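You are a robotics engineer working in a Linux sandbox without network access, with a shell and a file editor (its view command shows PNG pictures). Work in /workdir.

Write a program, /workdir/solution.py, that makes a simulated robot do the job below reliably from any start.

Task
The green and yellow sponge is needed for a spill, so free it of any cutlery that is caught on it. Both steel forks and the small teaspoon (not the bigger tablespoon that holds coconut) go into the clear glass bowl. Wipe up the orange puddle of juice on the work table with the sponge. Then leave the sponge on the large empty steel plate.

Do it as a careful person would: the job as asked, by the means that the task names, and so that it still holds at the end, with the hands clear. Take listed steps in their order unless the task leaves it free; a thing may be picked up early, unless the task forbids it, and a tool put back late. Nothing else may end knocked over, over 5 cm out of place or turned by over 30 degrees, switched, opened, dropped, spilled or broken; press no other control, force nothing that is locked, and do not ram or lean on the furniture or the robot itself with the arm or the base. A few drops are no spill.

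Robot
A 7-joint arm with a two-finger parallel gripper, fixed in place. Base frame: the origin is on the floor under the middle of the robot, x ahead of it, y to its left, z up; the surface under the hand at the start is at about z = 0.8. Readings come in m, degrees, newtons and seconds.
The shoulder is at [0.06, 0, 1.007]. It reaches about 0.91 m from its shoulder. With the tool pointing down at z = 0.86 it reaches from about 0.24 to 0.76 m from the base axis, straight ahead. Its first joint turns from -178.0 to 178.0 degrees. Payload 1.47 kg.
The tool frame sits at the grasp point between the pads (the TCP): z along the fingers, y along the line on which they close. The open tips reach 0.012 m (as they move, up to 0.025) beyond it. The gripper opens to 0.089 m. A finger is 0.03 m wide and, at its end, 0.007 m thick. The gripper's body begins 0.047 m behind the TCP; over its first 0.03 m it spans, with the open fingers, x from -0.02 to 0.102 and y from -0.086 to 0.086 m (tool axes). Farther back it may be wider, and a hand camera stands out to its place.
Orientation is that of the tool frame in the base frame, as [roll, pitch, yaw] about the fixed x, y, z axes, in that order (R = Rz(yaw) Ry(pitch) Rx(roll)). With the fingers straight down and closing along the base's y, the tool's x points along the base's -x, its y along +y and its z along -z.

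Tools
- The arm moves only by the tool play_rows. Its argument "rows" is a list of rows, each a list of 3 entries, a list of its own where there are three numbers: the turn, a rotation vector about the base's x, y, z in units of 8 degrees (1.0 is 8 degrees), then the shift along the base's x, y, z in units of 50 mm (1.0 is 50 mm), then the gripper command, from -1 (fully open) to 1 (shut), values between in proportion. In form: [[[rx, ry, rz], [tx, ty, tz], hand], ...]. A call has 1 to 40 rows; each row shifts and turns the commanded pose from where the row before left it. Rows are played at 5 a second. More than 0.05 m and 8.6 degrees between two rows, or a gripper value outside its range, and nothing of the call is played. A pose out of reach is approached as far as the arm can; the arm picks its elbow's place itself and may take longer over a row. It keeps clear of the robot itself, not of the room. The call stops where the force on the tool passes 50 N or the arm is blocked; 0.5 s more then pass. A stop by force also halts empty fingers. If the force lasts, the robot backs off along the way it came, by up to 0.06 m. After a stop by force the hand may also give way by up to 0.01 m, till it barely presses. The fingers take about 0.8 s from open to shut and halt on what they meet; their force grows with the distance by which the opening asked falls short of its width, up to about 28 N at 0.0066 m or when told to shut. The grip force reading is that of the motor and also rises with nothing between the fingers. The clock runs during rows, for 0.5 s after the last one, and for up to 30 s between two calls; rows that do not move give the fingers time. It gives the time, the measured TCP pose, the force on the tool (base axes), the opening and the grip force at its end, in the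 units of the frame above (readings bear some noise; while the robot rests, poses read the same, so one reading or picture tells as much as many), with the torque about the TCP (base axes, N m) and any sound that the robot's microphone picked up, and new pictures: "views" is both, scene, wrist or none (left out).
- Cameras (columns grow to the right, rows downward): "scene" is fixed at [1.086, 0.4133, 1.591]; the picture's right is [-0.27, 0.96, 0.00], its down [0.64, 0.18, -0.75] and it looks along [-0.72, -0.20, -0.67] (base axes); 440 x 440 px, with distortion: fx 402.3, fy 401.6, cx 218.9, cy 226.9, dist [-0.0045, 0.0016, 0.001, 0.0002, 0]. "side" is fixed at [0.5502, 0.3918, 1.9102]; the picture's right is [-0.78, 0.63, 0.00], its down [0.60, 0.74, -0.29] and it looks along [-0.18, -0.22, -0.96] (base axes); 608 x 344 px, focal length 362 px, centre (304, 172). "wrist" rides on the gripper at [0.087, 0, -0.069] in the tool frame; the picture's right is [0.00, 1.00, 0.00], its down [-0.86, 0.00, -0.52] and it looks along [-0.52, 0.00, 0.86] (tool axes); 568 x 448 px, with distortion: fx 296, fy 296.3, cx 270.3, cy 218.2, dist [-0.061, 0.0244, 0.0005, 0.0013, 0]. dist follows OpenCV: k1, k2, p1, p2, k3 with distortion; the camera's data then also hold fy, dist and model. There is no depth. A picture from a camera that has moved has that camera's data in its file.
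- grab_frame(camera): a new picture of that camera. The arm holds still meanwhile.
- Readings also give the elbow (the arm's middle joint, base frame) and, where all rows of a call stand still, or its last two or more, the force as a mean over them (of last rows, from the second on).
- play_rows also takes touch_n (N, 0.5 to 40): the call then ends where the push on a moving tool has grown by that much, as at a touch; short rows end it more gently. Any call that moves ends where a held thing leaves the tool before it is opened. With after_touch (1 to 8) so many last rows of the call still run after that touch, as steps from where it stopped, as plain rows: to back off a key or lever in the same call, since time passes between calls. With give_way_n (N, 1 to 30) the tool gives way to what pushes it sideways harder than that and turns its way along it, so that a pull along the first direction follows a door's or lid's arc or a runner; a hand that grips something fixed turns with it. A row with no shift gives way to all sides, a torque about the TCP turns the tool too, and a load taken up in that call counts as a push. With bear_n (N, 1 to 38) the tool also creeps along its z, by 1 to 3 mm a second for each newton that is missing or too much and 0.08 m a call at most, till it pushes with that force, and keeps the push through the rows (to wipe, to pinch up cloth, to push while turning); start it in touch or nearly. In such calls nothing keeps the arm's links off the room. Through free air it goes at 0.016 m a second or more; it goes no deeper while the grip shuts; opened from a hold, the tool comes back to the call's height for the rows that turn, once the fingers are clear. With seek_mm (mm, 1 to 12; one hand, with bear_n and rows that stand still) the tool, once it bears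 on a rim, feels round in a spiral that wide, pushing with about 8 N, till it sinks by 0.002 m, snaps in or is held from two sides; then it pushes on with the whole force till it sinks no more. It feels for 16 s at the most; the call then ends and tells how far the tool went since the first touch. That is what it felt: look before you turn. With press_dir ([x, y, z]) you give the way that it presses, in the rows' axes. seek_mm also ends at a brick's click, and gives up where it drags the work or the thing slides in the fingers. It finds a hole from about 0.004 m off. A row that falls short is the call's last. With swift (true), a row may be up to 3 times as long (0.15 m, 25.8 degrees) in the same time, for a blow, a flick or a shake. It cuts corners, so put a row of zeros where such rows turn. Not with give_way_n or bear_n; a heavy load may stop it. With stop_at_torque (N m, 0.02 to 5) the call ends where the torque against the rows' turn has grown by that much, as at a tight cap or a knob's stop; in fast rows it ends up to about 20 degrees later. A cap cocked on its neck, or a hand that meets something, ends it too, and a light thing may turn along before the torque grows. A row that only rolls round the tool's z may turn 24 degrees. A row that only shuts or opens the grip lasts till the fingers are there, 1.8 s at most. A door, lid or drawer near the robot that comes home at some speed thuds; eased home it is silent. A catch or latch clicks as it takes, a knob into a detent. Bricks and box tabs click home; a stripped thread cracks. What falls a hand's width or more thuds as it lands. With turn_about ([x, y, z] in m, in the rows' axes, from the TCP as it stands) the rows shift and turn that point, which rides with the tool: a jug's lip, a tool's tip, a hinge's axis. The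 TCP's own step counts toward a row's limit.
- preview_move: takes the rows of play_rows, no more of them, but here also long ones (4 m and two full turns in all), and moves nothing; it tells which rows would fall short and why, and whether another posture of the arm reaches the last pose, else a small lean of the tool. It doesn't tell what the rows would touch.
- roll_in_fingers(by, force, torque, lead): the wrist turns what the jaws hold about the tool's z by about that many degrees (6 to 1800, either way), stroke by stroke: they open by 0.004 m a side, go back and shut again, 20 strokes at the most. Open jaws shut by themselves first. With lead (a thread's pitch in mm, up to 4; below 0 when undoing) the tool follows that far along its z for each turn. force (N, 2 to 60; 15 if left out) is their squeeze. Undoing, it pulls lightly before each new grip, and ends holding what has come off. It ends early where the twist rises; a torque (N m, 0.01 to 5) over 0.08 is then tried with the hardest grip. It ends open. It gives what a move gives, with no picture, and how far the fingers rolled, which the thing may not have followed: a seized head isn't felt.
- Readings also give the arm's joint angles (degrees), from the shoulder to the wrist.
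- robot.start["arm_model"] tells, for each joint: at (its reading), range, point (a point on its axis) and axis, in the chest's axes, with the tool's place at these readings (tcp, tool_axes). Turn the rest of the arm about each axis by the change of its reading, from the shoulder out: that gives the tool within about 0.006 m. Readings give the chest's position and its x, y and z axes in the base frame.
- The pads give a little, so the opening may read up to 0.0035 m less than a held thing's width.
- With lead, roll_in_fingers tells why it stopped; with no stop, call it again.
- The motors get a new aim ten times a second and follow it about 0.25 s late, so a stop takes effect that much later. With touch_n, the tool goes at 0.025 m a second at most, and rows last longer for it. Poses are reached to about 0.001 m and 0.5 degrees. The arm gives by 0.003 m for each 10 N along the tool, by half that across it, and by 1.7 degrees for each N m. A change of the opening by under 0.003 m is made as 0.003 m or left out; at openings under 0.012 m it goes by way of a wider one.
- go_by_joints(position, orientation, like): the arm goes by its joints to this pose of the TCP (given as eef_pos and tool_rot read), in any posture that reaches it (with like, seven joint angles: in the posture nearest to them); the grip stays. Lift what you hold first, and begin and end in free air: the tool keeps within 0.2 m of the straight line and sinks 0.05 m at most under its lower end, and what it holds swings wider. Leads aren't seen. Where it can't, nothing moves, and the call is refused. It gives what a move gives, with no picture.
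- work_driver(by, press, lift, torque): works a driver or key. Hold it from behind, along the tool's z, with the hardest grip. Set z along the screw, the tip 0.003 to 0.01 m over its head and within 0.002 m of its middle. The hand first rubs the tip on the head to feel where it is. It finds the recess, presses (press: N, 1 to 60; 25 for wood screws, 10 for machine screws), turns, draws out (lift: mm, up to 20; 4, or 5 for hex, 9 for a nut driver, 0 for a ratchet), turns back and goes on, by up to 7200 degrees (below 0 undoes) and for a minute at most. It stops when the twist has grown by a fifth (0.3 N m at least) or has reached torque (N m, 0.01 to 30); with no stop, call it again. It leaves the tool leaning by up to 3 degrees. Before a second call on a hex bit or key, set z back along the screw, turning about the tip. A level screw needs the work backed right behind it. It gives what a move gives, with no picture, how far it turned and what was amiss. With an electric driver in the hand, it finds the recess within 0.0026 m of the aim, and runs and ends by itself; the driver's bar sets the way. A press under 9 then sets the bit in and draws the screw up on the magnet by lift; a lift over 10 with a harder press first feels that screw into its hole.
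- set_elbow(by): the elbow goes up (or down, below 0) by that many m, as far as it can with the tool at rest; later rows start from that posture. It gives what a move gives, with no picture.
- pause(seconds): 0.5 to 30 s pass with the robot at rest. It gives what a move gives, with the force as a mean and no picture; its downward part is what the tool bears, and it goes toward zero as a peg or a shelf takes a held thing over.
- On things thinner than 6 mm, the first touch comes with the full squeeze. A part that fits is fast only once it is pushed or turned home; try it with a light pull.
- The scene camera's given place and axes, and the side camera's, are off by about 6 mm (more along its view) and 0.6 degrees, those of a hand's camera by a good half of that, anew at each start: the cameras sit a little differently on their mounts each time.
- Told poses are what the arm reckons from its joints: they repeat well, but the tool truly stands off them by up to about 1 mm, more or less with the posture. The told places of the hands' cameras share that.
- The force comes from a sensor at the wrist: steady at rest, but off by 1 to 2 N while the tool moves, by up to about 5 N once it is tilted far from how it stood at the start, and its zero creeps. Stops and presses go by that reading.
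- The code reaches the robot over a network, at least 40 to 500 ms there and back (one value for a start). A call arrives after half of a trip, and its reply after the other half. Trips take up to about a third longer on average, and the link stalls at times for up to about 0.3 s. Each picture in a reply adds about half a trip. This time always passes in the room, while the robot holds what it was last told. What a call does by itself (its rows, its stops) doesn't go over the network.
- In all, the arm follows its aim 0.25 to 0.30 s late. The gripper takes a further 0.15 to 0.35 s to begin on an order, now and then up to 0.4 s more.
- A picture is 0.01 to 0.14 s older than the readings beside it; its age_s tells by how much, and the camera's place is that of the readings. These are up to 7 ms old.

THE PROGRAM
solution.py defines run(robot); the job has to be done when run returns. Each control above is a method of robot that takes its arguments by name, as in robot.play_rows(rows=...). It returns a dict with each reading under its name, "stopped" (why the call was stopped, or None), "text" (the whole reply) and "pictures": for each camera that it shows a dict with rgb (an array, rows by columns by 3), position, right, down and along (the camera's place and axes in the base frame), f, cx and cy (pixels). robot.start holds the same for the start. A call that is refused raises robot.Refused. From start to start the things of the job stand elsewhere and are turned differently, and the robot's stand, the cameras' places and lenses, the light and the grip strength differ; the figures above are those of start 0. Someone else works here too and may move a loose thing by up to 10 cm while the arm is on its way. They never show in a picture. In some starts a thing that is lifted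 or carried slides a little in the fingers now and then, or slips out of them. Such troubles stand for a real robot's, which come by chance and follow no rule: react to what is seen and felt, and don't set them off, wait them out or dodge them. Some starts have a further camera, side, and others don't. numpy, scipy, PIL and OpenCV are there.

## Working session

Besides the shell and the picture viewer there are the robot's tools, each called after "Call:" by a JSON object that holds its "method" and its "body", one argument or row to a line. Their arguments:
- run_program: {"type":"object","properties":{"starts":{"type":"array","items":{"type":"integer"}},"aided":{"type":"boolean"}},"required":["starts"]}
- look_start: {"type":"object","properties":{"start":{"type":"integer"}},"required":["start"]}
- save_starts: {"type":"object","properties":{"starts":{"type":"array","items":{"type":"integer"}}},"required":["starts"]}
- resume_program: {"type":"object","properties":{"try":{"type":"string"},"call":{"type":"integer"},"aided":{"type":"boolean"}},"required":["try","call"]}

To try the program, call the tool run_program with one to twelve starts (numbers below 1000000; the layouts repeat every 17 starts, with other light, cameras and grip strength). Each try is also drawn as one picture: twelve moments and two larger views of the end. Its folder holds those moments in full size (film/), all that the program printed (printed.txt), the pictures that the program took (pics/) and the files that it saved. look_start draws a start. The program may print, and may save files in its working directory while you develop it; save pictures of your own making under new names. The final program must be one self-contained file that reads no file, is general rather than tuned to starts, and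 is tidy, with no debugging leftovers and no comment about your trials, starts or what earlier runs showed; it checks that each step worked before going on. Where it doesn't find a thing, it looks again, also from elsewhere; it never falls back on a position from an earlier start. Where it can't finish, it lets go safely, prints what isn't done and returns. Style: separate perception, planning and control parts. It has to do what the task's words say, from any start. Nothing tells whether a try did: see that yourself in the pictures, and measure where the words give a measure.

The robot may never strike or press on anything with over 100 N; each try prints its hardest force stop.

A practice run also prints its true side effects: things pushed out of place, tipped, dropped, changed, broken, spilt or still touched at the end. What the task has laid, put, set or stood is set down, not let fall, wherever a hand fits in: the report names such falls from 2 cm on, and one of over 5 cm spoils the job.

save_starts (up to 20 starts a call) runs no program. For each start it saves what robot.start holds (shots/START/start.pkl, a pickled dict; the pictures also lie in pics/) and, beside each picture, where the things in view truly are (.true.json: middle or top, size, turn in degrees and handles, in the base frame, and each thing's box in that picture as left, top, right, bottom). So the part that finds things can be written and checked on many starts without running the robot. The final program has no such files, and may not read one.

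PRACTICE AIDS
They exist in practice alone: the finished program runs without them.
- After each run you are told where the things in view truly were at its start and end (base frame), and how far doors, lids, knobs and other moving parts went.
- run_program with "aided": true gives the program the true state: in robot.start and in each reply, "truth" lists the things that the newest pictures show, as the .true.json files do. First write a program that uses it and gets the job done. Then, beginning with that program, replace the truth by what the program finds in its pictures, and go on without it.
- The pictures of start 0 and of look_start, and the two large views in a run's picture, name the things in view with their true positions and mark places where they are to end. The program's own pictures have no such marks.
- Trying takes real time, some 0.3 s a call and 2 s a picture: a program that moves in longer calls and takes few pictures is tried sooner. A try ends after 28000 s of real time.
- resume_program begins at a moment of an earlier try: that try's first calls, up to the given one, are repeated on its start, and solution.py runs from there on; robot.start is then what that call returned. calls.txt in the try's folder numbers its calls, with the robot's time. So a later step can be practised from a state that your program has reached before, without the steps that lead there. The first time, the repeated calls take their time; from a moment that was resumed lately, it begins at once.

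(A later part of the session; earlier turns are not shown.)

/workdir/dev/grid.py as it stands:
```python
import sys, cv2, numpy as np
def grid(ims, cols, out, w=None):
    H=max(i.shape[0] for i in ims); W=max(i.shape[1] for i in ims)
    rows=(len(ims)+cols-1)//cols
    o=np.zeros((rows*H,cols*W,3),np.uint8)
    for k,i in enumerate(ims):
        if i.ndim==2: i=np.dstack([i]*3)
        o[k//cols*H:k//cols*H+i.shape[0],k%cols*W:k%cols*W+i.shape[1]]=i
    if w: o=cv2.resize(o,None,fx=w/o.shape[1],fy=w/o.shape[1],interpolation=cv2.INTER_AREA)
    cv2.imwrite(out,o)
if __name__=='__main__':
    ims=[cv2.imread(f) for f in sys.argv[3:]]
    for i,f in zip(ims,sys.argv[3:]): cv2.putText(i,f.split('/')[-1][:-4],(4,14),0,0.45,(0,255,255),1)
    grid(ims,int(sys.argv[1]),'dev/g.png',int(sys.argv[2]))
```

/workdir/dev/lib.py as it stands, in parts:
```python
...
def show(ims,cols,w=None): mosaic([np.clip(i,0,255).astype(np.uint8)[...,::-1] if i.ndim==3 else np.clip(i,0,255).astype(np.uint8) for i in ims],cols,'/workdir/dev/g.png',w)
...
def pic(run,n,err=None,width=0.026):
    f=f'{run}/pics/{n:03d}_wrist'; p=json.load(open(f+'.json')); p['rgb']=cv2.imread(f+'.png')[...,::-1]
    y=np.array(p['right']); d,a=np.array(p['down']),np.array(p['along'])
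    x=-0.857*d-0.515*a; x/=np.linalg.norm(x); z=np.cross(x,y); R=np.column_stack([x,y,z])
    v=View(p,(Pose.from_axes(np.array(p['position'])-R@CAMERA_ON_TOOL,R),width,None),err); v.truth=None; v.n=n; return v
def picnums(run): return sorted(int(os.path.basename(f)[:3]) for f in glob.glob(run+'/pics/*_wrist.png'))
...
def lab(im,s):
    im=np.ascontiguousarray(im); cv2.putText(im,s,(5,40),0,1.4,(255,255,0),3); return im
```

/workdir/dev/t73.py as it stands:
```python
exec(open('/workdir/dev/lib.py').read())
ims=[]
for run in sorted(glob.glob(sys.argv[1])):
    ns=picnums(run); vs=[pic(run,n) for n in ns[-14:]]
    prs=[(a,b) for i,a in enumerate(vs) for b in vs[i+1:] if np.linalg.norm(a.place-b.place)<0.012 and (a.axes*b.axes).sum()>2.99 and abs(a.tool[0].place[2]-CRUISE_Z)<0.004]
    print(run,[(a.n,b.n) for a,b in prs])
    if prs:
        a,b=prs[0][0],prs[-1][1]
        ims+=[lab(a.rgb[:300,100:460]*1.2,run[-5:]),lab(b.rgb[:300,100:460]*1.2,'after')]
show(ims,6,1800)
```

View /workdir/dev/g.png

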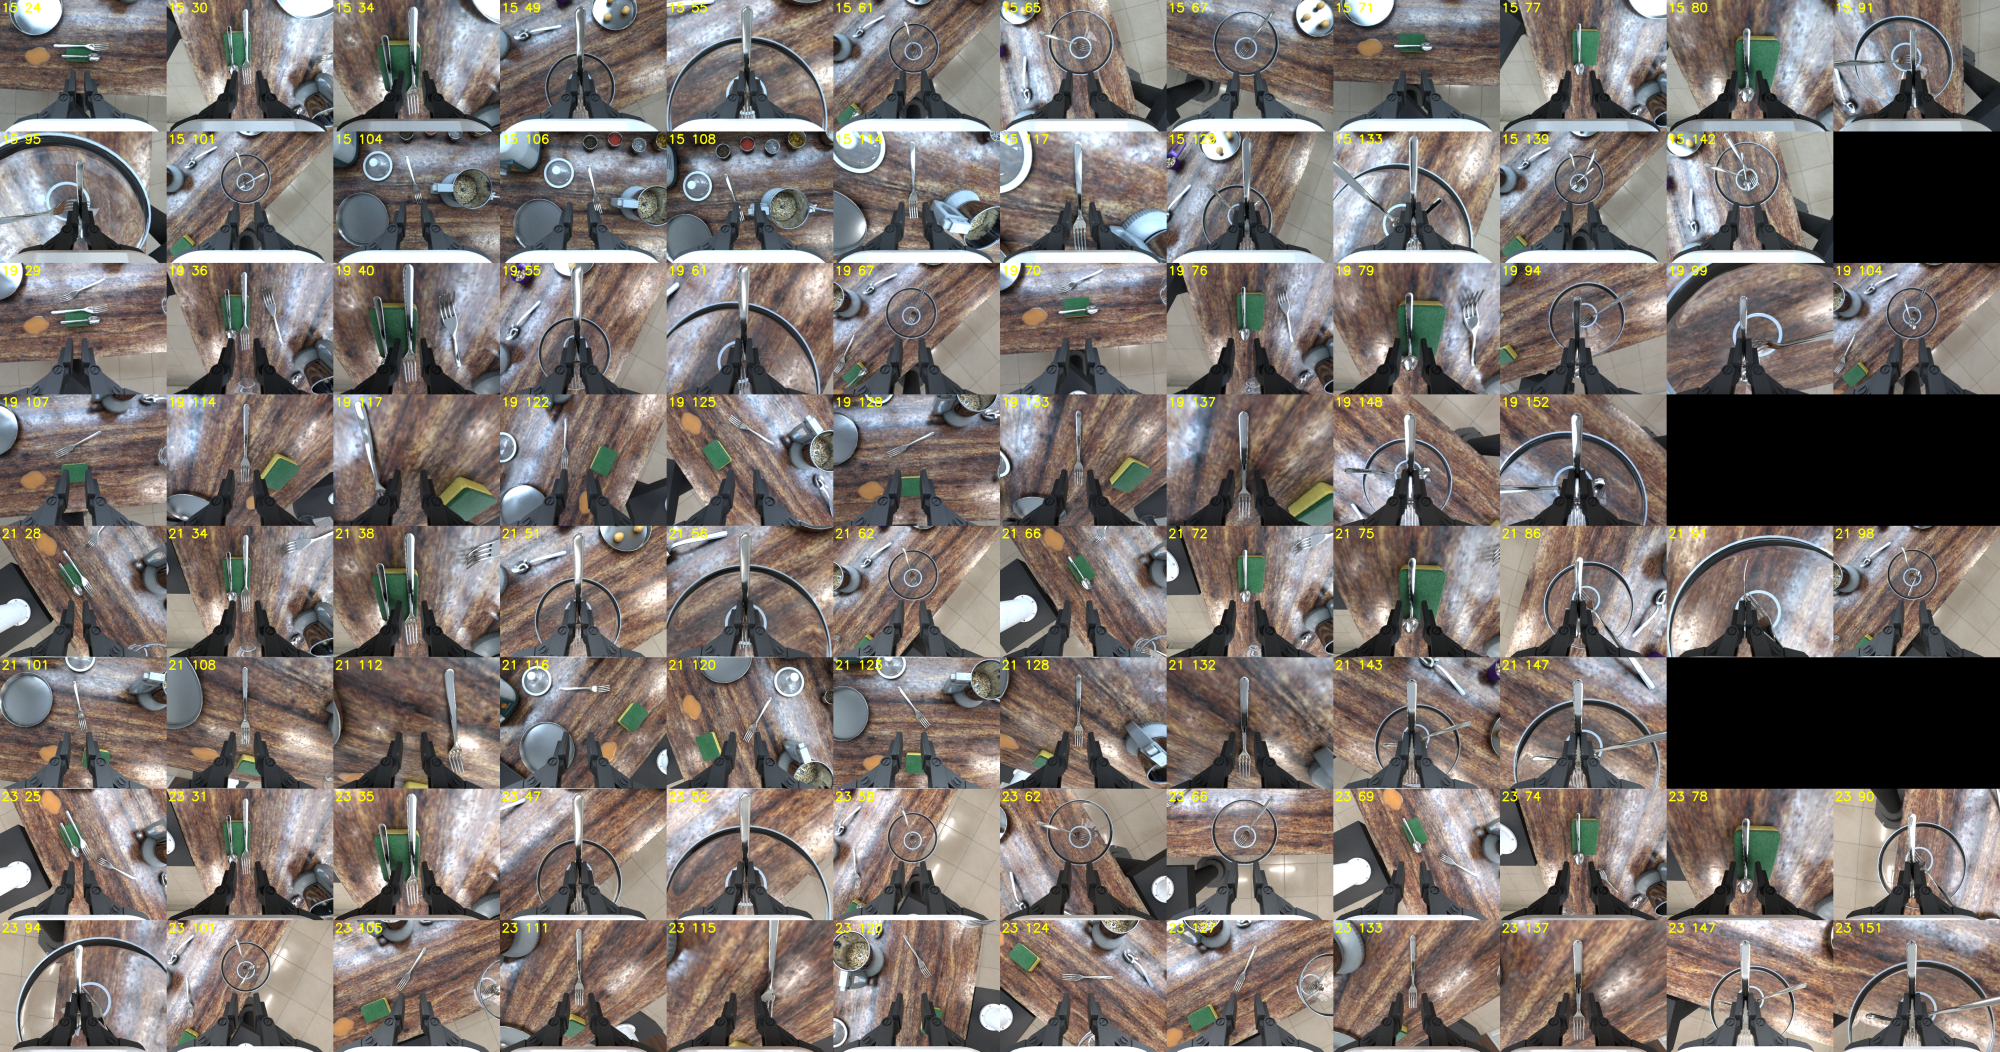

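Call:
{"method": "run_program", "body": {
  "starts": [50026,50027,50028,50029,50030,61202,61205,61208,61211,61213,61215,61216]
}}

```text
start 50026: the program ran to its end; ended at 333 s after 148 calls; force stops 0; side effects: none; picture: runs/037_start50026/film.png
truly, at the start (base frame, m): fork middle [0.329, 0.297, 0.838], turned -45.0 degrees; glass mixing bowl middle [0.629, -0.039, 0.844], turned -71.0 degrees; teaspoon middle [0.305, 0.268, 0.838], turned -45.0 degrees; fork middle [0.432, 0.448, 0.811], turned 119.0 degrees; sponge middle [0.311, 0.283, 0.816]; draining plate middle [0.276, 0.669, 0.809], turned -44.0 degrees; lid latch middle [0.578, 0.416, 0.904], slid to 0.0 (shut 0.0, open 0.009); grinder jar middle [0.63, 0.364, 0.856], turned -45.0 degrees; jar spindle middle [0.646, 0.347, 0.831], turned to -0.0 degrees (shut 0.0, open 360.0)
truly, at the end (base frame, m): fork middle [0.667, -0.029, 0.859], turned -164.0 degrees; glass mixing bowl middle [0.629, -0.039, 0.844], turned -71.0 degrees; teaspoon middle [0.637, -0.058, 0.834], turned 137.0 degrees; fork middle [0.612, -0.076, 0.865], turned 96.0 degrees; sponge middle [0.272, 0.653, 0.82]; draining plate middle [0.276, 0.669, 0.809], turned -44.0 degrees; pulse button middle [0.395, 0.722, 0.874], slid to -0.0 (shut 0.0, open 0.004); speed dial middle [0.354, 0.757, 0.868], turned to 0.0 degrees (shut 0.0, open 135.0); kitchen scale tare button middle [0.079, 0.723, 0.819], slid to -0.0 (shut 0.0, open 0.002); drive coupler middle [0.438, 0.82, 0.954], turned to -0.0 degrees (shut 0.0, open 360.0); grinder jar lid middle [0.495, 0.636, 0.823], turned -45.0 degrees; mixer grinder middle [0.437, 0.819, 0.876], turned -45.0 degrees; kitchen scale middle [0.095, 0.824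, 0.809], turned -42.0 degrees; lid latch middle [0.578, 0.416, 0.904], slid to 0.0 (shut 0.0, open 0.009)
truly, parts that move: lid latch slides from 0 (shut) to 9 (open) mm: 0 at the start, 0 to 0 on the way, 0 at the end; jar spindle turns from 0 (shut) to 360 (open) degrees: -0 at the start, -0 to -0 on the way, -0 at the end; speed dial turns from 0 (shut) to 135 (open) degrees: 0 at the start, 0 to 0 on the way, 0 at the end; drive coupler turns from 0 (shut) to 360 (open) degrees: -0 at the start, -0 to -0 on the way, -0 at the end; kitchen scale tare button slides from 0 (shut) to 2 (open) mm: -0 at the start, -0 to -0 on the way, -0 at the end; pulse button slides from 0 (shut) to 4 (open) mm: -0 at the start, -0 to -0 on the way, -0 at the end

start 50027: the program ran to its end; ended at 355 s after 155 calls; force stops 0; side effects: none; picture: runs/037_start50027/film.png
truly, at the start (base frame, m): fork middle [0.329, 0.297, 0.838], turned -45.0 degrees; glass mixing bowl middle [0.452, 0.049, 0.844], turned 65.0 degrees; teaspoon middle [0.305, 0.268, 0.838], turned -45.0 degrees; fork middle [0.393, 0.413, 0.811], turned -48.0 degrees; sponge middle [0.311, 0.283, 0.816]; draining plate middle [0.25, 0.668, 0.809], turned 128.0 degrees
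truly, at the end (base frame, m): fork middle [0.482, 0.074, 0.858], turned -134.0 degrees; glass mixing bowl middle [0.452, 0.049, 0.844], turned 65.0 degrees; teaspoon middle [0.471, 0.045, 0.834], turned 156.0 degrees; fork middle [0.487, 0.038, 0.861], turned -180.0 degrees; sponge middle [0.251, 0.668, 0.82]; draining plate middle [0.25, 0.668, 0.809], turned 128.0 degrees; pulse button middle [0.395, 0.722, 0.874], slid to -0.0 (shut 0.0, open 0.004); speed dial middle [0.354, 0.757, 0.868], turned to 0.0 degrees (shut 0.0, open 135.0); kitchen scale tare button middle [0.079, 0.723, 0.819], slid to -0.0 (shut 0.0, open 0.002); drive coupler middle [0.438, 0.82, 0.954], turned to -0.0 degrees (shut 0.0, open 360.0); grinder jar lid middle [0.495, 0.636, 0.823], turned -45.0 degrees; kitchen scale middle [0.095, 0.824, 0.809], turned -42.0 degrees; mixer grinder middle [0.437, 0.819, 0.876], turned -45.0 degrees; lid latch middle [0.578, 0.416, 0.904], slid to 0.0 (shut 0.0, open 0.009)
truly, parts that move: kitchen scale tare button slides from 0 (shut) to 2 (open) mm: -0 at the start, -0 to -0 on the way, -0 at the end; pulse button slides from 0 (shut) to 4 (open) mm: -0 at the start, -0 to -0 on the way, -0 at the end; speed dial turns from 0 (shut) to 135 (open) degrees: 0 at the start, 0 to 0 on the way, 0 at the end; drive coupler turns from 0 (shut) to 360 (open) degrees: -0 at the start, -0 to -0 on the way, -0 at the end; lid latch slides from 0 (shut) to 9 (open) mm: 0 at the start, 0 to 0 on the way, 0 at the end; jar spindle turns from 0 (shut) to 360 (open) degrees: -0 at the start, -0 to -0 on the way, -0 at the end

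start 50028: the program ran to its end; ended at 350 s after 151 calls; force stops 0; side effects: none; picture: runs/037_start50028/film.png
truly, at the start (base frame, m): fork middle [0.393, -0.023, 0.838], turned -90.0 degrees; glass mixing bowl middle [0.309, -0.444, 0.844], turned -128.0 degrees; teaspoon middle [0.355, -0.026, 0.838], turned -90.0 degrees; fork middle [0.502, 0.027, 0.811], turned 83.0 degrees; sponge middle [0.37, -0.02, 0.816]; draining plate middle [0.57, 0.25, 0.809], turned -90.0 degrees; lid latch middle [0.653, -0.115, 0.904], slid to 0.0 (shut 0.0, open 0.009)
truly, at the end (base frame, m): fork middle [0.328, -0.478, 0.858], turned 120.0 degrees; glass mixing bowl middle [0.309, -0.444, 0.844], turned -128.0 degrees; teaspoon middle [0.324, -0.43, 0.835], turned -160.0 degrees; fork middle [0.344, -0.434, 0.866], turned 163.0 degrees; sponge middle [0.569, 0.248, 0.82]; draining plate middle [0.57, 0.25, 0.809], turned -90.0 degrees; pulse button middle [0.74, 0.231, 0.874], slid to -0.0 (shut 0.0, open 0.004); speed dial middle [0.735, 0.285, 0.868], turned to 0.0 degrees (shut 0.0, open 135.0); kitchen scale tare button middle [0.517, 0.455, 0.819], slid to -0.0 (shut 0.0, open 0.002); grinder jar lid middle [0.75, 0.1, 0.823], turned -90.0 degrees; drive coupler middle [0.84, 0.27, 0.954], turned to -0.0 degrees (shut 0.0, open 360.0); lid latch middle [0.653, -0.115, 0.904], slid to 0.0 (shut 0.0, open 0.009); mixer grinder middle [0.838, 0.27, 0.876], turned -90.0 degrees; kitchen scale middle [0.6, 0.515, 0.809], turned -87.0 degrees
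truly, parts that move: lid latch slides from 0 (shut) to 9 (open) mm: 0 at the start, 0 to 0 on the way, 0 at the end; jar spindle turns from 0 (shut) to 360 (open) degrees: -0 at the start, -0 to -0 on the way, -0 at the end; pulse button slides from 0 (shut) to 4 (open) mm: -0 at the start, -0 to -0 on the way, -0 at the end; drive coupler turns from 0 (shut) to 360 (open) degrees: -0 at the start, -0 to -0 on the way, -0 at the end; speed dial turns from 0 (shut) to 135 (open) degrees: 0 at the start, 0 to 0 on the way, 0 at the end; kitchen scale tare button slides from 0 (shut) to 2 (open) mm: -0 at the start, -0 to -0 on the way, -0 at the end

start 50029: the program ran to its end; ended at 320 s after 143 calls; force stops 0; side effects: none; picture: runs/037_start50029/film.png
truly, at the start (base frame, m): fork middle [0.329, 0.297, 0.838], turned -45.0 degrees; glass mixing bowl middle [0.509, 0.013, 0.844], turned 40.0 degrees; teaspoon middle [0.305, 0.268, 0.838], turned -45.0 degrees; fork middle [0.429, 0.33, 0.811], turned 111.0 degrees; sponge middle [0.311, 0.283, 0.816]; draining plate middle [0.246, 0.59, 0.809], turned -150.0 degrees; lid latch middle [0.578, 0.416, 0.904], slid to 0.0 (shut 0.0, open 0.009)
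truly, at the end (base frame, m): fork middle [0.542, -0.008, 0.859], turned 144.0 degrees; glass mixing bowl middle [0.509, 0.013, 0.844], turned 40.0 degrees; teaspoon middle [0.492, 0.032, 0.836], turned -85.0 degrees; fork middle [0.515, 0.046, 0.867], turned -137.0 degrees; sponge middle [0.246, 0.589, 0.82]; draining plate middle [0.246, 0.59, 0.809], turned -150.0 degrees; speed dial middle [0.354, 0.757, 0.868], turned to 0.0 degrees (shut 0.0, open 135.0); kitchen scale tare button middle [0.079, 0.723, 0.819], slid to -0.0 (shut 0.0, open 0.002); grinder jar lid middle [0.495, 0.636, 0.823], turned -45.0 degrees; lid latch middle [0.578, 0.416, 0.904], slid to 0.0 (shut 0.0, open 0.009); drive coupler middle [0.438, 0.82, 0.954], turned to -0.0 degrees (shut 0.0, open 360.0); kitchen scale middle [0.095, 0.824, 0.809], turned -42.0 degrees; mixer grinder middle [0.437, 0.819, 0.876], turned -45.0 degrees
truly, parts that move: lid latch slides from 0 (shut) to 9 (open) mm: 0 at the start, 0 to 0 on the way, 0 at the end; kitchen scale tare button slides from 0 (shut) to 2 (open) mm: -0 at the start, -0 to -0 on the way, -0 at the end; pulse button slides from 0 (shut) to 4 (open) mm: -0 at the start, -0 to -0 on the way, -0 at the end; speed dial turns from 0 (shut) to 135 (open) degrees: 0 at the start, 0 to 0 on the way, 0 at the end; drive coupler turns from 0 (shut) to 360 (open) degrees: -0 at the start, -0 to -0 on the way, -0 at the end; jar spindle turns from 0 (shut) to 360 (open) degrees: -0 at the start, -0 to -0 on the way, -0 at the end

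start 50030: the program ran to its end; ended at 409 s after 151 calls; force stops 0; side effects: none; picture: runs/037_start50030/film.png
truly, at the start (base frame, m): fork middle [0.294, 0.333, 0.838], turned -45.0 degrees; glass mixing bowl middle [0.617, 0.024, 0.844], turned 74.0 degrees; teaspoon middle [0.269, 0.303, 0.838], turned -45.0 degrees; fork middle [0.364, 0.47, 0.811], turned 62.0 degrees; sponge middle [0.276, 0.318, 0.816]; draining plate middle [0.185, 0.667, 0.809], turned 141.0 degrees; lid latch middle [0.543, 0.451, 0.904], slid to 0.0 (shut 0.0, open 0.009); pulse button middle [0.36, 0.757, 0.874], slid to -0.0 (shut 0.0, open 0.004)
truly, at the end (base frame, m): fork middle [0.656, 0.032, 0.859], turned -176.0 degrees; glass mixing bowl middle [0.617, 0.024, 0.844], turned 74.0 degrees; teaspoon middle [0.598, 0.032, 0.834], turned -48.0 degrees; fork middle [0.613, 0.058, 0.867], turned -116.0 degrees; sponge middle [0.183, 0.665, 0.82]; draining plate middle [0.185, 0.667, 0.809], turned 141.0 degrees; kitchen scale tare button middle [0.043, 0.758, 0.819], slid to -0.0 (shut 0.0, open 0.002); pulse button middle [0.36, 0.757, 0.874], slid to -0.0 (shut 0.0, open 0.004); speed dial middle [0.318, 0.792, 0.868], turned to 0.0 degrees (shut 0.0, open 135.0); drive coupler middle [0.403, 0.856, 0.954], turned to -0.0 degrees (shut 0.0, open 360.0); kitchen scale middle [0.06, 0.859, 0.809], turned -42.0 degrees; grinder jar lid middle [0.46, 0.672, 0.823], turned -45.0 degrees; mixer grinder middle [0.402, 0.854, 0.876], turned -45.0 degrees; lid latch middle [0.543, 0.451, 0.904], slid to 0.0 (shut 0.0, open 0.009)
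truly, parts that move: lid latch slides from 0 (shut) to 9 (open) mm: 0 at the start, 0 to 0 on the way, 0 at the end; pulse button slides from 0 (shut) to 4 (open) mm: -0 at the start, -0 to -0 on the way, -0 at the end; kitchen scale tare button slides from 0 (shut) to 2 (open) mm: -0 at the start, -0 to -0 on the way, -0 at the end; speed dial turns from 0 (shut) to 135 (open) degrees: 0 at the start, 0 to 0 on the way, 0 at the end; drive coupler turns from 0 (shut) to 360 (open) degrees: -0 at the start, -0 to -0 on the way, -0 at the end; jar spindle turns from 0 (shut) to 360 (open) degrees: -0 at the start, -0 to -0 on the way, -0 at the end

start 61202: the program ran to its end; ended at 346 s after 146 calls; force stops 0; side effects: none; picture: runs/037_start61202/film.png
truly, at the start (base frame, m): fork middle [0.329, 0.297, 0.838], turned -45.0 degrees; glass mixing bowl middle [0.565, -0.033, 0.844], turned -179.0 degrees; teaspoon middle [0.304, 0.268, 0.838], turned -45.0 degrees; fork middle [0.245, 0.345, 0.811], turned 47.0 degrees; sponge middle [0.311, 0.283, 0.816]; draining plate middle [0.288, 0.583, 0.809], turned -46.0 degrees; kitchen scale tare button middle [0.078, 0.723, 0.819], slid to -0.0 (shut 0.0, open 0.002)
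truly, at the end (base frame, m): fork middle [0.604, -0.035, 0.859], turned 178.0 degrees; glass mixing bowl middle [0.565, -0.033, 0.844], turned -179.0 degrees; teaspoon middle [0.547, -0.016, 0.836], turned -75.0 degrees; fork middle [0.573, -0.004, 0.866], turned -122.0 degrees; sponge middle [0.289, 0.582, 0.82]; draining plate middle [0.288, 0.583, 0.809], turned -46.0 degrees; speed dial middle [0.353, 0.757, 0.868], turned to 0.0 degrees (shut 0.0, open 135.0); grinder jar lid middle [0.495, 0.637, 0.823], turned -45.0 degrees; lid latch middle [0.578, 0.416, 0.904], slid to 0.0 (shut 0.0, open 0.009); kitchen scale tare button middle [0.078, 0.723, 0.819], slid to -0.0 (shut 0.0, open 0.002); drive coupler middle [0.438, 0.82, 0.954], turned to -0.0 degrees (shut 0.0, open 360.0); mixer grinder middle [0.437, 0.819, 0.876], turned -45.0 degrees; kitchen scale middle [0.095, 0.824, 0.809], turned -42.0 degrees; grinder jar middle [0.629, 0.364, 0.856], turned -45.0 degrees
truly, parts that move: kitchen scale tare button slides from 0 (shut) to 2 (open) mm: -0 at the start, -0 to -0 on the way, -0 at the end; pulse button slides from 0 (shut) to 4 (open) mm: -0 at the start, -0 to -0 on the way, -0 at the end; speed dial turns from 0 (shut) to 135 (open) degrees: 0 at the start, 0 to 0 on the way, 0 at the end; drive coupler turns from 0 (shut) to 360 (open) degrees: -0 at the start, -0 to -0 on the way, -0 at the end; lid latch slides from 0 (shut) to 9 (open) mm: 0 at the start, 0 to 0 on the way, 0 at the end; jar spindle turns from 0 (shut) to 360 (open) degrees: -0 at the start, -0 to -0 on the way, -0 at the end

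start 61205: the program ran to its end; ended at 348 s after 146 calls; force stops 0; side effects: none; picture: runs/037_start61205/film.png
truly, at the start (base frame, m): fork middle [0.4, 0.297, 0.838], turned -45.0 degrees; glass mixing bowl middle [0.673, 0.034, 0.844], turned -36.0 degrees; teaspoon middle [0.375, 0.268, 0.838], turned -45.0 degrees; fork middle [0.476, 0.343, 0.811], turned 158.0 degrees; sponge middle [0.382, 0.283, 0.816]; draining plate middle [0.3, 0.639, 0.809], turned -51.0 degrees
truly, at the end (base frame, m): fork middle [0.712, 0.043, 0.858], turned -174.0 degrees; glass mixing bowl middle [0.673, 0.034, 0.844], turned -36.0 degrees; teaspoon middle [0.663, 0.05, 0.834], turned -71.0 degrees; fork middle [0.67, 0.07, 0.865], turned -113.0 degrees; sponge middle [0.297, 0.635, 0.82]; draining plate middle [0.3, 0.639, 0.809], turned -51.0 degrees; kitchen scale tare button middle [0.149, 0.723, 0.819], slid to -0.0 (shut 0.0, open 0.002); pulse button middle [0.466, 0.722, 0.874], slid to -0.0 (shut 0.0, open 0.004); speed dial middle [0.424, 0.757, 0.868], turned to 0.0 degrees (shut 0.0, open 135.0); kitchen scale middle [0.166, 0.824, 0.809], turned -42.0 degrees; drive coupler middle [0.509, 0.82, 0.954], turned to -0.0 degrees (shut 0.0, open 360.0); grinder jar lid middle [0.565, 0.637, 0.823], turned -45.0 degrees; mixer grinder middle [0.508, 0.819, 0.876], turned -45.0 degrees; lid latch middle [0.649, 0.416, 0.904], slid to 0.0 (shut 0.0, open 0.009)
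truly, parts that move: kitchen scale tare button slides from 0 (shut) to 2 (open) mm: -0 at the start, -0 to -0 on the way, -0 at the end; pulse button slides from 0 (shut) to 4 (open) mm: -0 at the start, -0 to -0 on the way, -0 at the end; speed dial turns from 0 (shut) to 135 (open) degrees: 0 at the start, 0 to 0 on the way, 0 at the end; drive coupler turns from 0 (shut) to 360 (open) degrees: -0 at the start, -0 to -0 on the way, -0 at the end; lid latch slides from 0 (shut) to 9 (open) mm: 0 at the start, 0 to 0 on the way, 0 at the end; jar spindle turns from 0 (shut) to 360 (open) degrees: -0 at the start, -0 to -0 on the way, -0 at the end

start 61208: the program ran to its end; ended at 344 s after 149 calls; force stops 0; side effects: none; picture: runs/037_start61208/film.png
truly, at the start (base frame, m): fork middle [0.393, -0.023, 0.838], turned -90.0 degrees; glass mixing bowl middle [0.322, -0.306, 0.844], turned -19.0 degrees; teaspoon middle [0.355, -0.026, 0.838], turned -90.0 degrees; fork middle [0.696, -0.027, 0.811], turned 160.0 degrees; sponge middle [0.37, -0.02, 0.816]; draining plate middle [0.543, 0.276, 0.809], turned 164.0 degrees; lid latch middle [0.653, -0.115, 0.904], slid to 0.0 (shut 0.0, open 0.009); grinder jar middle [0.652, -0.188, 0.856], turned -90.0 degrees; jar spindle middle [0.652, -0.211, 0.831], turned to -0.0 degrees (shut 0.0, open 360.0); coconut slice middle [0.624, -0.328, 0.806], turned -101.0 degrees; coconut slice middle [0.629, -0.339, 0.811], turned -102.0 degrees; coconut slice middle [0.64, -0.34, 0.808], turned -101.0 degrees; tablespoon middle [0.621, -0.395, 0.809], turned -101.0 degrees
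truly, at the end (base frame, m): fork middle [0.349, -0.334, 0.858], turned 132.0 degrees; glass mixing bowl middle [0.322, -0.306, 0.844], turned -19.0 degrees; teaspoon middle [0.302, -0.286, 0.838], turned -87.0 degrees; fork middle [0.336, -0.284, 0.868], turned -150.0 degrees; sponge middle [0.542, 0.277, 0.82]; draining plate middle [0.543, 0.276, 0.809], turned 164.0 degrees; kitchen scale tare button middle [0.517, 0.455, 0.819], slid to -0.0 (shut 0.0, open 0.002); pulse button middle [0.74, 0.231, 0.874], slid to -0.0 (shut 0.0, open 0.004); speed dial middle [0.735, 0.285, 0.868], turned to 0.0 degrees (shut 0.0, open 135.0); grinder jar lid middle [0.75, 0.1, 0.823], turned -90.0 degrees; kitchen scale middle [0.6, 0.515, 0.809], turned -87.0 degrees; drive coupler middle [0.84, 0.27, 0.954], turned to -0.0 degrees (shut 0.0, open 360.0); mixer grinder middle [0.838, 0.27, 0.876], turned -90.0 degrees; lid latch middle [0.653, -0.115, 0.904], slid to 0.0 (shut 0.0, open 0.009)
truly, parts that move: lid latch slides from 0 (shut) to 9 (open) mm: 0 at the start, 0 to 0 on the way, 0 at the end; jar spindle turns from 0 (shut) to 360 (open) degrees: -0 at the start, -0 to -0 on the way, -0 at the end; pulse button slides from 0 (shut) to 4 (open) mm: -0 at the start, -0 to -0 on the way, -0 at the end; drive coupler turns from 0 (shut) to 360 (open) degrees: -0 at the start, -0 to -0 on the way, -0 at the end; speed dial turns from 0 (shut) to 135 (open) degrees: 0 at the start, 0 to 0 on the way, 0 at the end; kitchen scale tare button slides from 0 (shut) to 2 (open) mm: -0 at the start, -0 to -0 on the way, -0 at the end

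start 61211: the program ran to its end; ended at 347 s after 144 calls; force stops 0; side effects: none; picture: runs/037_start61211/film.png
truly, at the start (base frame, m): fork middle [0.329, 0.297, 0.838], turned -45.0 degrees; glass mixing bowl middle [0.621, 0.054, 0.844], turned 176.0 degrees; teaspoon middle [0.304, 0.268, 0.838], turned -45.0 degrees; fork middle [0.495, 0.447, 0.811], turned 30.0 degrees; sponge middle [0.311, 0.283, 0.816]; draining plate middle [0.201, 0.605, 0.809], turned -134.0 degrees
truly, at the end (base frame, m): fork middle [0.661, 0.052, 0.859], turned 170.0 degrees; glass mixing bowl middle [0.621, 0.054, 0.844], turned 176.0 degrees; teaspoon middle [0.604, 0.065, 0.834], turned -58.0 degrees; fork middle [0.617, 0.088, 0.866], turned -113.0 degrees; sponge middle [0.202, 0.604, 0.82]; draining plate middle [0.201, 0.605, 0.809], turned -134.0 degrees; kitchen scale tare button middle [0.078, 0.723, 0.819], slid to -0.0 (shut 0.0, open 0.002); pulse button middle [0.395, 0.722, 0.874], slid to -0.0 (shut 0.0, open 0.004); speed dial middle [0.353, 0.757, 0.868], turned to 0.0 degrees (shut 0.0, open 135.0); kitchen scale middle [0.095, 0.824, 0.809], turned -42.0 degrees; grinder jar lid middle [0.495, 0.637, 0.823], turned -45.0 degrees; drive coupler middle [0.438, 0.82, 0.954], turned to -0.0 degrees (shut 0.0, open 360.0); lid latch middle [0.578, 0.416, 0.904], slid to 0.0 (shut 0.0, open 0.009); mixer grinder middle [0.437, 0.819, 0.876], turned -45.0 degrees
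truly, parts that move: lid latch slides from 0 (shut) to 9 (open) mm: 0 at the start, 0 to 0 on the way, 0 at the end; jar spindle turns from 0 (shut) to 360 (open) degrees: -0 at the start, -0 to -0 on the way, -0 at the end; speed dial turns from 0 (shut) to 135 (open) degrees: 0 at the start, 0 to 0 on the way, 0 at the end; drive coupler turns from 0 (shut) to 360 (open) degrees: -0 at the start, -0 to -0 on the way, -0 at the end; pulse button slides from 0 (shut) to 4 (open) mm: -0 at the start, -0 to -0 on the way, -0 at the end; kitchen scale tare button slides from 0 (shut) to 2 (open) mm: -0 at the start, -0 to -0 on the way, -0 at the end

start 61213: the program ran to its end; ended at 339 s after 145 calls; force stops 0; side effects: none; picture: runs/037_start61213/film.png
truly, at the start (base frame, m): fork middle [0.329, 0.297, 0.838], turned -45.0 degrees; glass mixing bowl middle [0.452, 0.049, 0.844], turned 65.0 degrees; teaspoon middle [0.305, 0.268, 0.838], turned -45.0 degrees; fork middle [0.393, 0.413, 0.811], turned -48.0 degrees; sponge middle [0.311, 0.283, 0.816]; draining plate middle [0.25, 0.668, 0.809], turned 128.0 degrees; pulse button middle [0.395, 0.722, 0.874], slid to -0.0 (shut 0.0, open 0.004); lid latch middle [0.578, 0.416, 0.904], slid to 0.0 (shut 0.0, open 0.009); speed dial middle [0.354, 0.757, 0.868], turned to 0.0 degrees (shut 0.0, open 135.0)
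truly, at the end (base frame, m): fork middle [0.491, 0.037, 0.859], turned 153.0 degrees; glass mixing bowl middle [0.452, 0.049, 0.844], turned 65.0 degrees; teaspoon middle [0.444, 0.066, 0.835], turned -84.0 degrees; fork middle [0.477, 0.062, 0.864], turned -162.0 degrees; sponge middle [0.252, 0.666, 0.82]; draining plate middle [0.25, 0.668, 0.809], turned 128.0 degrees; pulse button middle [0.395, 0.722, 0.874], slid to -0.0 (shut 0.0, open 0.004); speed dial middle [0.354, 0.757, 0.868], turned to 0.0 degrees (shut 0.0, open 135.0); kitchen scale tare button middle [0.079, 0.723, 0.819], slid to -0.0 (shut 0.0, open 0.002); drive coupler middle [0.438, 0.82, 0.954], turned to -0.0 degrees (shut 0.0, open 360.0); grinder jar lid middle [0.495, 0.636, 0.823], turned -45.0 degrees; kitchen scale middle [0.095, 0.824, 0.809], turned -42.0 degrees; mixer grinder middle [0.437, 0.819, 0.876], turned -45.0 degrees; lid latch middle [0.578, 0.416, 0.904], slid to 0.0 (shut 0.0, open 0.009)
truly, parts that move: pulse button slides from 0 (shut) to 4 (open) mm: -0 at the start, -0 to -0 on the way, -0 at the end; lid latch slides from 0 (shut) to 9 (open) mm: 0 at the start, 0 to 0 on the way, 0 at the end; speed dial turns from 0 (shut) to 135 (open) degrees: 0 at the start, 0 to 0 on the way, 0 at the end; kitchen scale tare button slides from 0 (shut) to 2 (open) mm: -0 at the start, -0 to -0 on the way, -0 at the end; drive coupler turns from 0 (shut) to 360 (open) degrees: -0 at the start, -0 to -0 on the way, -0 at the end; jar spindle turns from 0 (shut) to 360 (open) degrees: -0 at the start, -0 to -0 on the way, -0 at the end

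start 61215: the program ran to its end; ended at 357 s after 148 calls; force stops 0; side effects: none; picture: runs/037_start61215/film.png
truly, at the start (base frame, m): fork middle [0.329, 0.297, 0.838], turned -45.0 degrees; glass mixing bowl middle [0.509, 0.013, 0.844], turned 40.0 degrees; teaspoon middle [0.304, 0.268, 0.838], turned -45.0 degrees; fork middle [0.429, 0.33, 0.811], turned 111.0 degrees; sponge middle [0.311, 0.283, 0.816]; draining plate middle [0.246, 0.59, 0.809], turned -150.0 degrees
truly, at the end (base frame, m): fork middle [0.548, 0.012, 0.859], turned -178.0 degrees; glass mixing bowl middle [0.509, 0.013, 0.844], turned 40.0 degrees; teaspoon middle [0.519, 0.027, 0.834], turned -120.0 degrees; fork middle [0.526, 0.05, 0.862], turned -135.0 degrees; sponge middle [0.247, 0.588, 0.82]; draining plate middle [0.246, 0.59, 0.809], turned -150.0 degrees; pulse button middle [0.395, 0.722, 0.874], slid to -0.0 (shut 0.0, open 0.004); speed dial middle [0.353, 0.757, 0.868], turned to 0.0 degrees (shut 0.0, open 135.0); kitchen scale tare button middle [0.078, 0.723, 0.819], slid to -0.0 (shut 0.0, open 0.002); grinder jar lid middle [0.495, 0.637, 0.823], turned -45.0 degrees; lid latch middle [0.578, 0.416, 0.904], slid to 0.0 (shut 0.0, open 0.009); kitchen scale middle [0.095, 0.824, 0.809], turned -42.0 degrees; mixer grinder middle [0.437, 0.819, 0.876], turned -45.0 degrees
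truly, parts that move: lid latch slides from 0 (shut) to 9 (open) mm: 0 at the start, 0 to 0 on the way, 0 at the end; jar spindle turns from 0 (shut) to 360 (open) degrees: -0 at the start, -0 to -0 on the way, -0 at the end; pulse button slides from 0 (shut) to 4 (open) mm: -0 at the start, -0 to -0 on the way, -0 at the end; speed dial turns from 0 (shut) to 135 (open) degrees: 0 at the start, 0 to 0 on the way, 0 at the end; kitchen scale tare button slides from 0 (shut) to 2 (open) mm: -0 at the start, -0 to -0 on the way, -0 at the end

start 61216: the program ran to its end; ended at 543 s after 299 calls; force stops 0; side effects: none; picture: runs/037_start61216/film.png
truly, at the start (base frame, m): fork middle [0.293, 0.333, 0.838], turned -45.0 degrees; glass mixing bowl middle [0.617, 0.024, 0.844], turned 74.0 degrees; teaspoon middle [0.269, 0.303, 0.838], turned -45.0 degrees; fork middle [0.364, 0.47, 0.811], turned 62.0 degrees; sponge middle [0.276, 0.318, 0.816]; draining plate middle [0.184, 0.667, 0.809], turned 141.0 degrees
truly, at the end (base frame, m): fork middle [0.649, 0.002, 0.858], turned 143.0 degrees; glass mixing bowl middle [0.617, 0.024, 0.844], turned 74.0 degrees; teaspoon middle [0.588, 0.03, 0.838], turned -54.0 degrees; fork middle [0.633, 0.038, 0.868], turned -149.0 degrees; sponge middle [0.182, 0.663, 0.82]; draining plate middle [0.184, 0.667, 0.809], turned 141.0 degrees; dough ball middle [0.859, -0.004, 0.816]; tablespoon middle [0.718, 0.231, 0.809], turned -56.0 degrees; dough ball middle [0.909, -0.061, 0.816]; small steel plate middle [0.902, -0.017, 0.809], turned -45.0 degrees; coconut slice middle [0.684, 0.277, 0.811], turned -57.0 degrees; dough ball middle [0.93, 0.01, 0.817]; coconut slice middle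 [0.673, 0.28, 0.806], turned -56.0 degrees
truly, parts that move: jar spindle turns from 0 (shut) to 360 (open) degrees: -0 at the start, -0 to -0 on the way, -0 at the end; lid latch slides from 0 (shut) to 9 (open) mm: 0 at the start, 0 to 0 on the way, 0 at the end; pulse button slides from 0 (shut) to 4 (open) mm: -0 at the start, -0 to -0 on the way, -0 at the end; speed dial turns from 0 (shut) to 135 (open) degrees: 0 at the start, 0 to 0 on the way, 0 at the end; drive coupler turns from 0 (shut) to 360 (open) degrees: -0 at the start, -0 to -0 on the way, -0 at the end; kitchen scale tare button slides from 0 (shut) to 2 (open) mm: -0 at the start, -0 to -0 on the way, -0 at the end
```

```bash
cd /workdir && for r in runs/037_*; do echo $r $(wc -c < $r/printed.txt) pics $(ls $r/pics/*_wrist.png | wc -l); done; python3 dev/t73.py 'runs/037_*' && cp dev/g.png dev/m0.png; cat > dev/t75.py <<'E'
exec(open('/workdir/dev/lib.py').read())
run=sys.argv[1]; ns=picnums(run)[int(sys.argv[2]):]
show([lab(pic(run,n).rgb*1.2,'%d'%n) for n in ns],9,2000)
E
python3 dev/t75.py runs/037_start61216 9
```

```text
runs/037_start50026 0 pics 37
runs/037_start50027 0 pics 37
runs/037_start50028 0 pics 37
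runs/037_start50029 0 pics 35
runs/037_start50030 0 pics 37
runs/037_start61202 0 pics 35
runs/037_start61205 0 pics 35
runs/037_start61208 0 pics 35
runs/037_start61211 0 pics 35
runs/037_start61213 0 pics 35
runs/037_start61215 0 pics 37
runs/037_start61216 0 pics 44
runs/037_start50026 [(135, 163)]
runs/037_start50027 [(145, 173)]
runs/037_start50028 [(137, 167)]
runs/037_start50029 [(132, 161)]
runs/037_start50030 [(141, 170)]
runs/037_start61202 [(135, 165)]
runs/037_start61205 [(135, 166)]
runs/037_start61208 [(136, 166)]
runs/037_start61211 [(134, 162)]
runs/037_start61213 [(134, 164)]
runs/037_start61215 [(139, 167)]
runs/037_start61216 []
```

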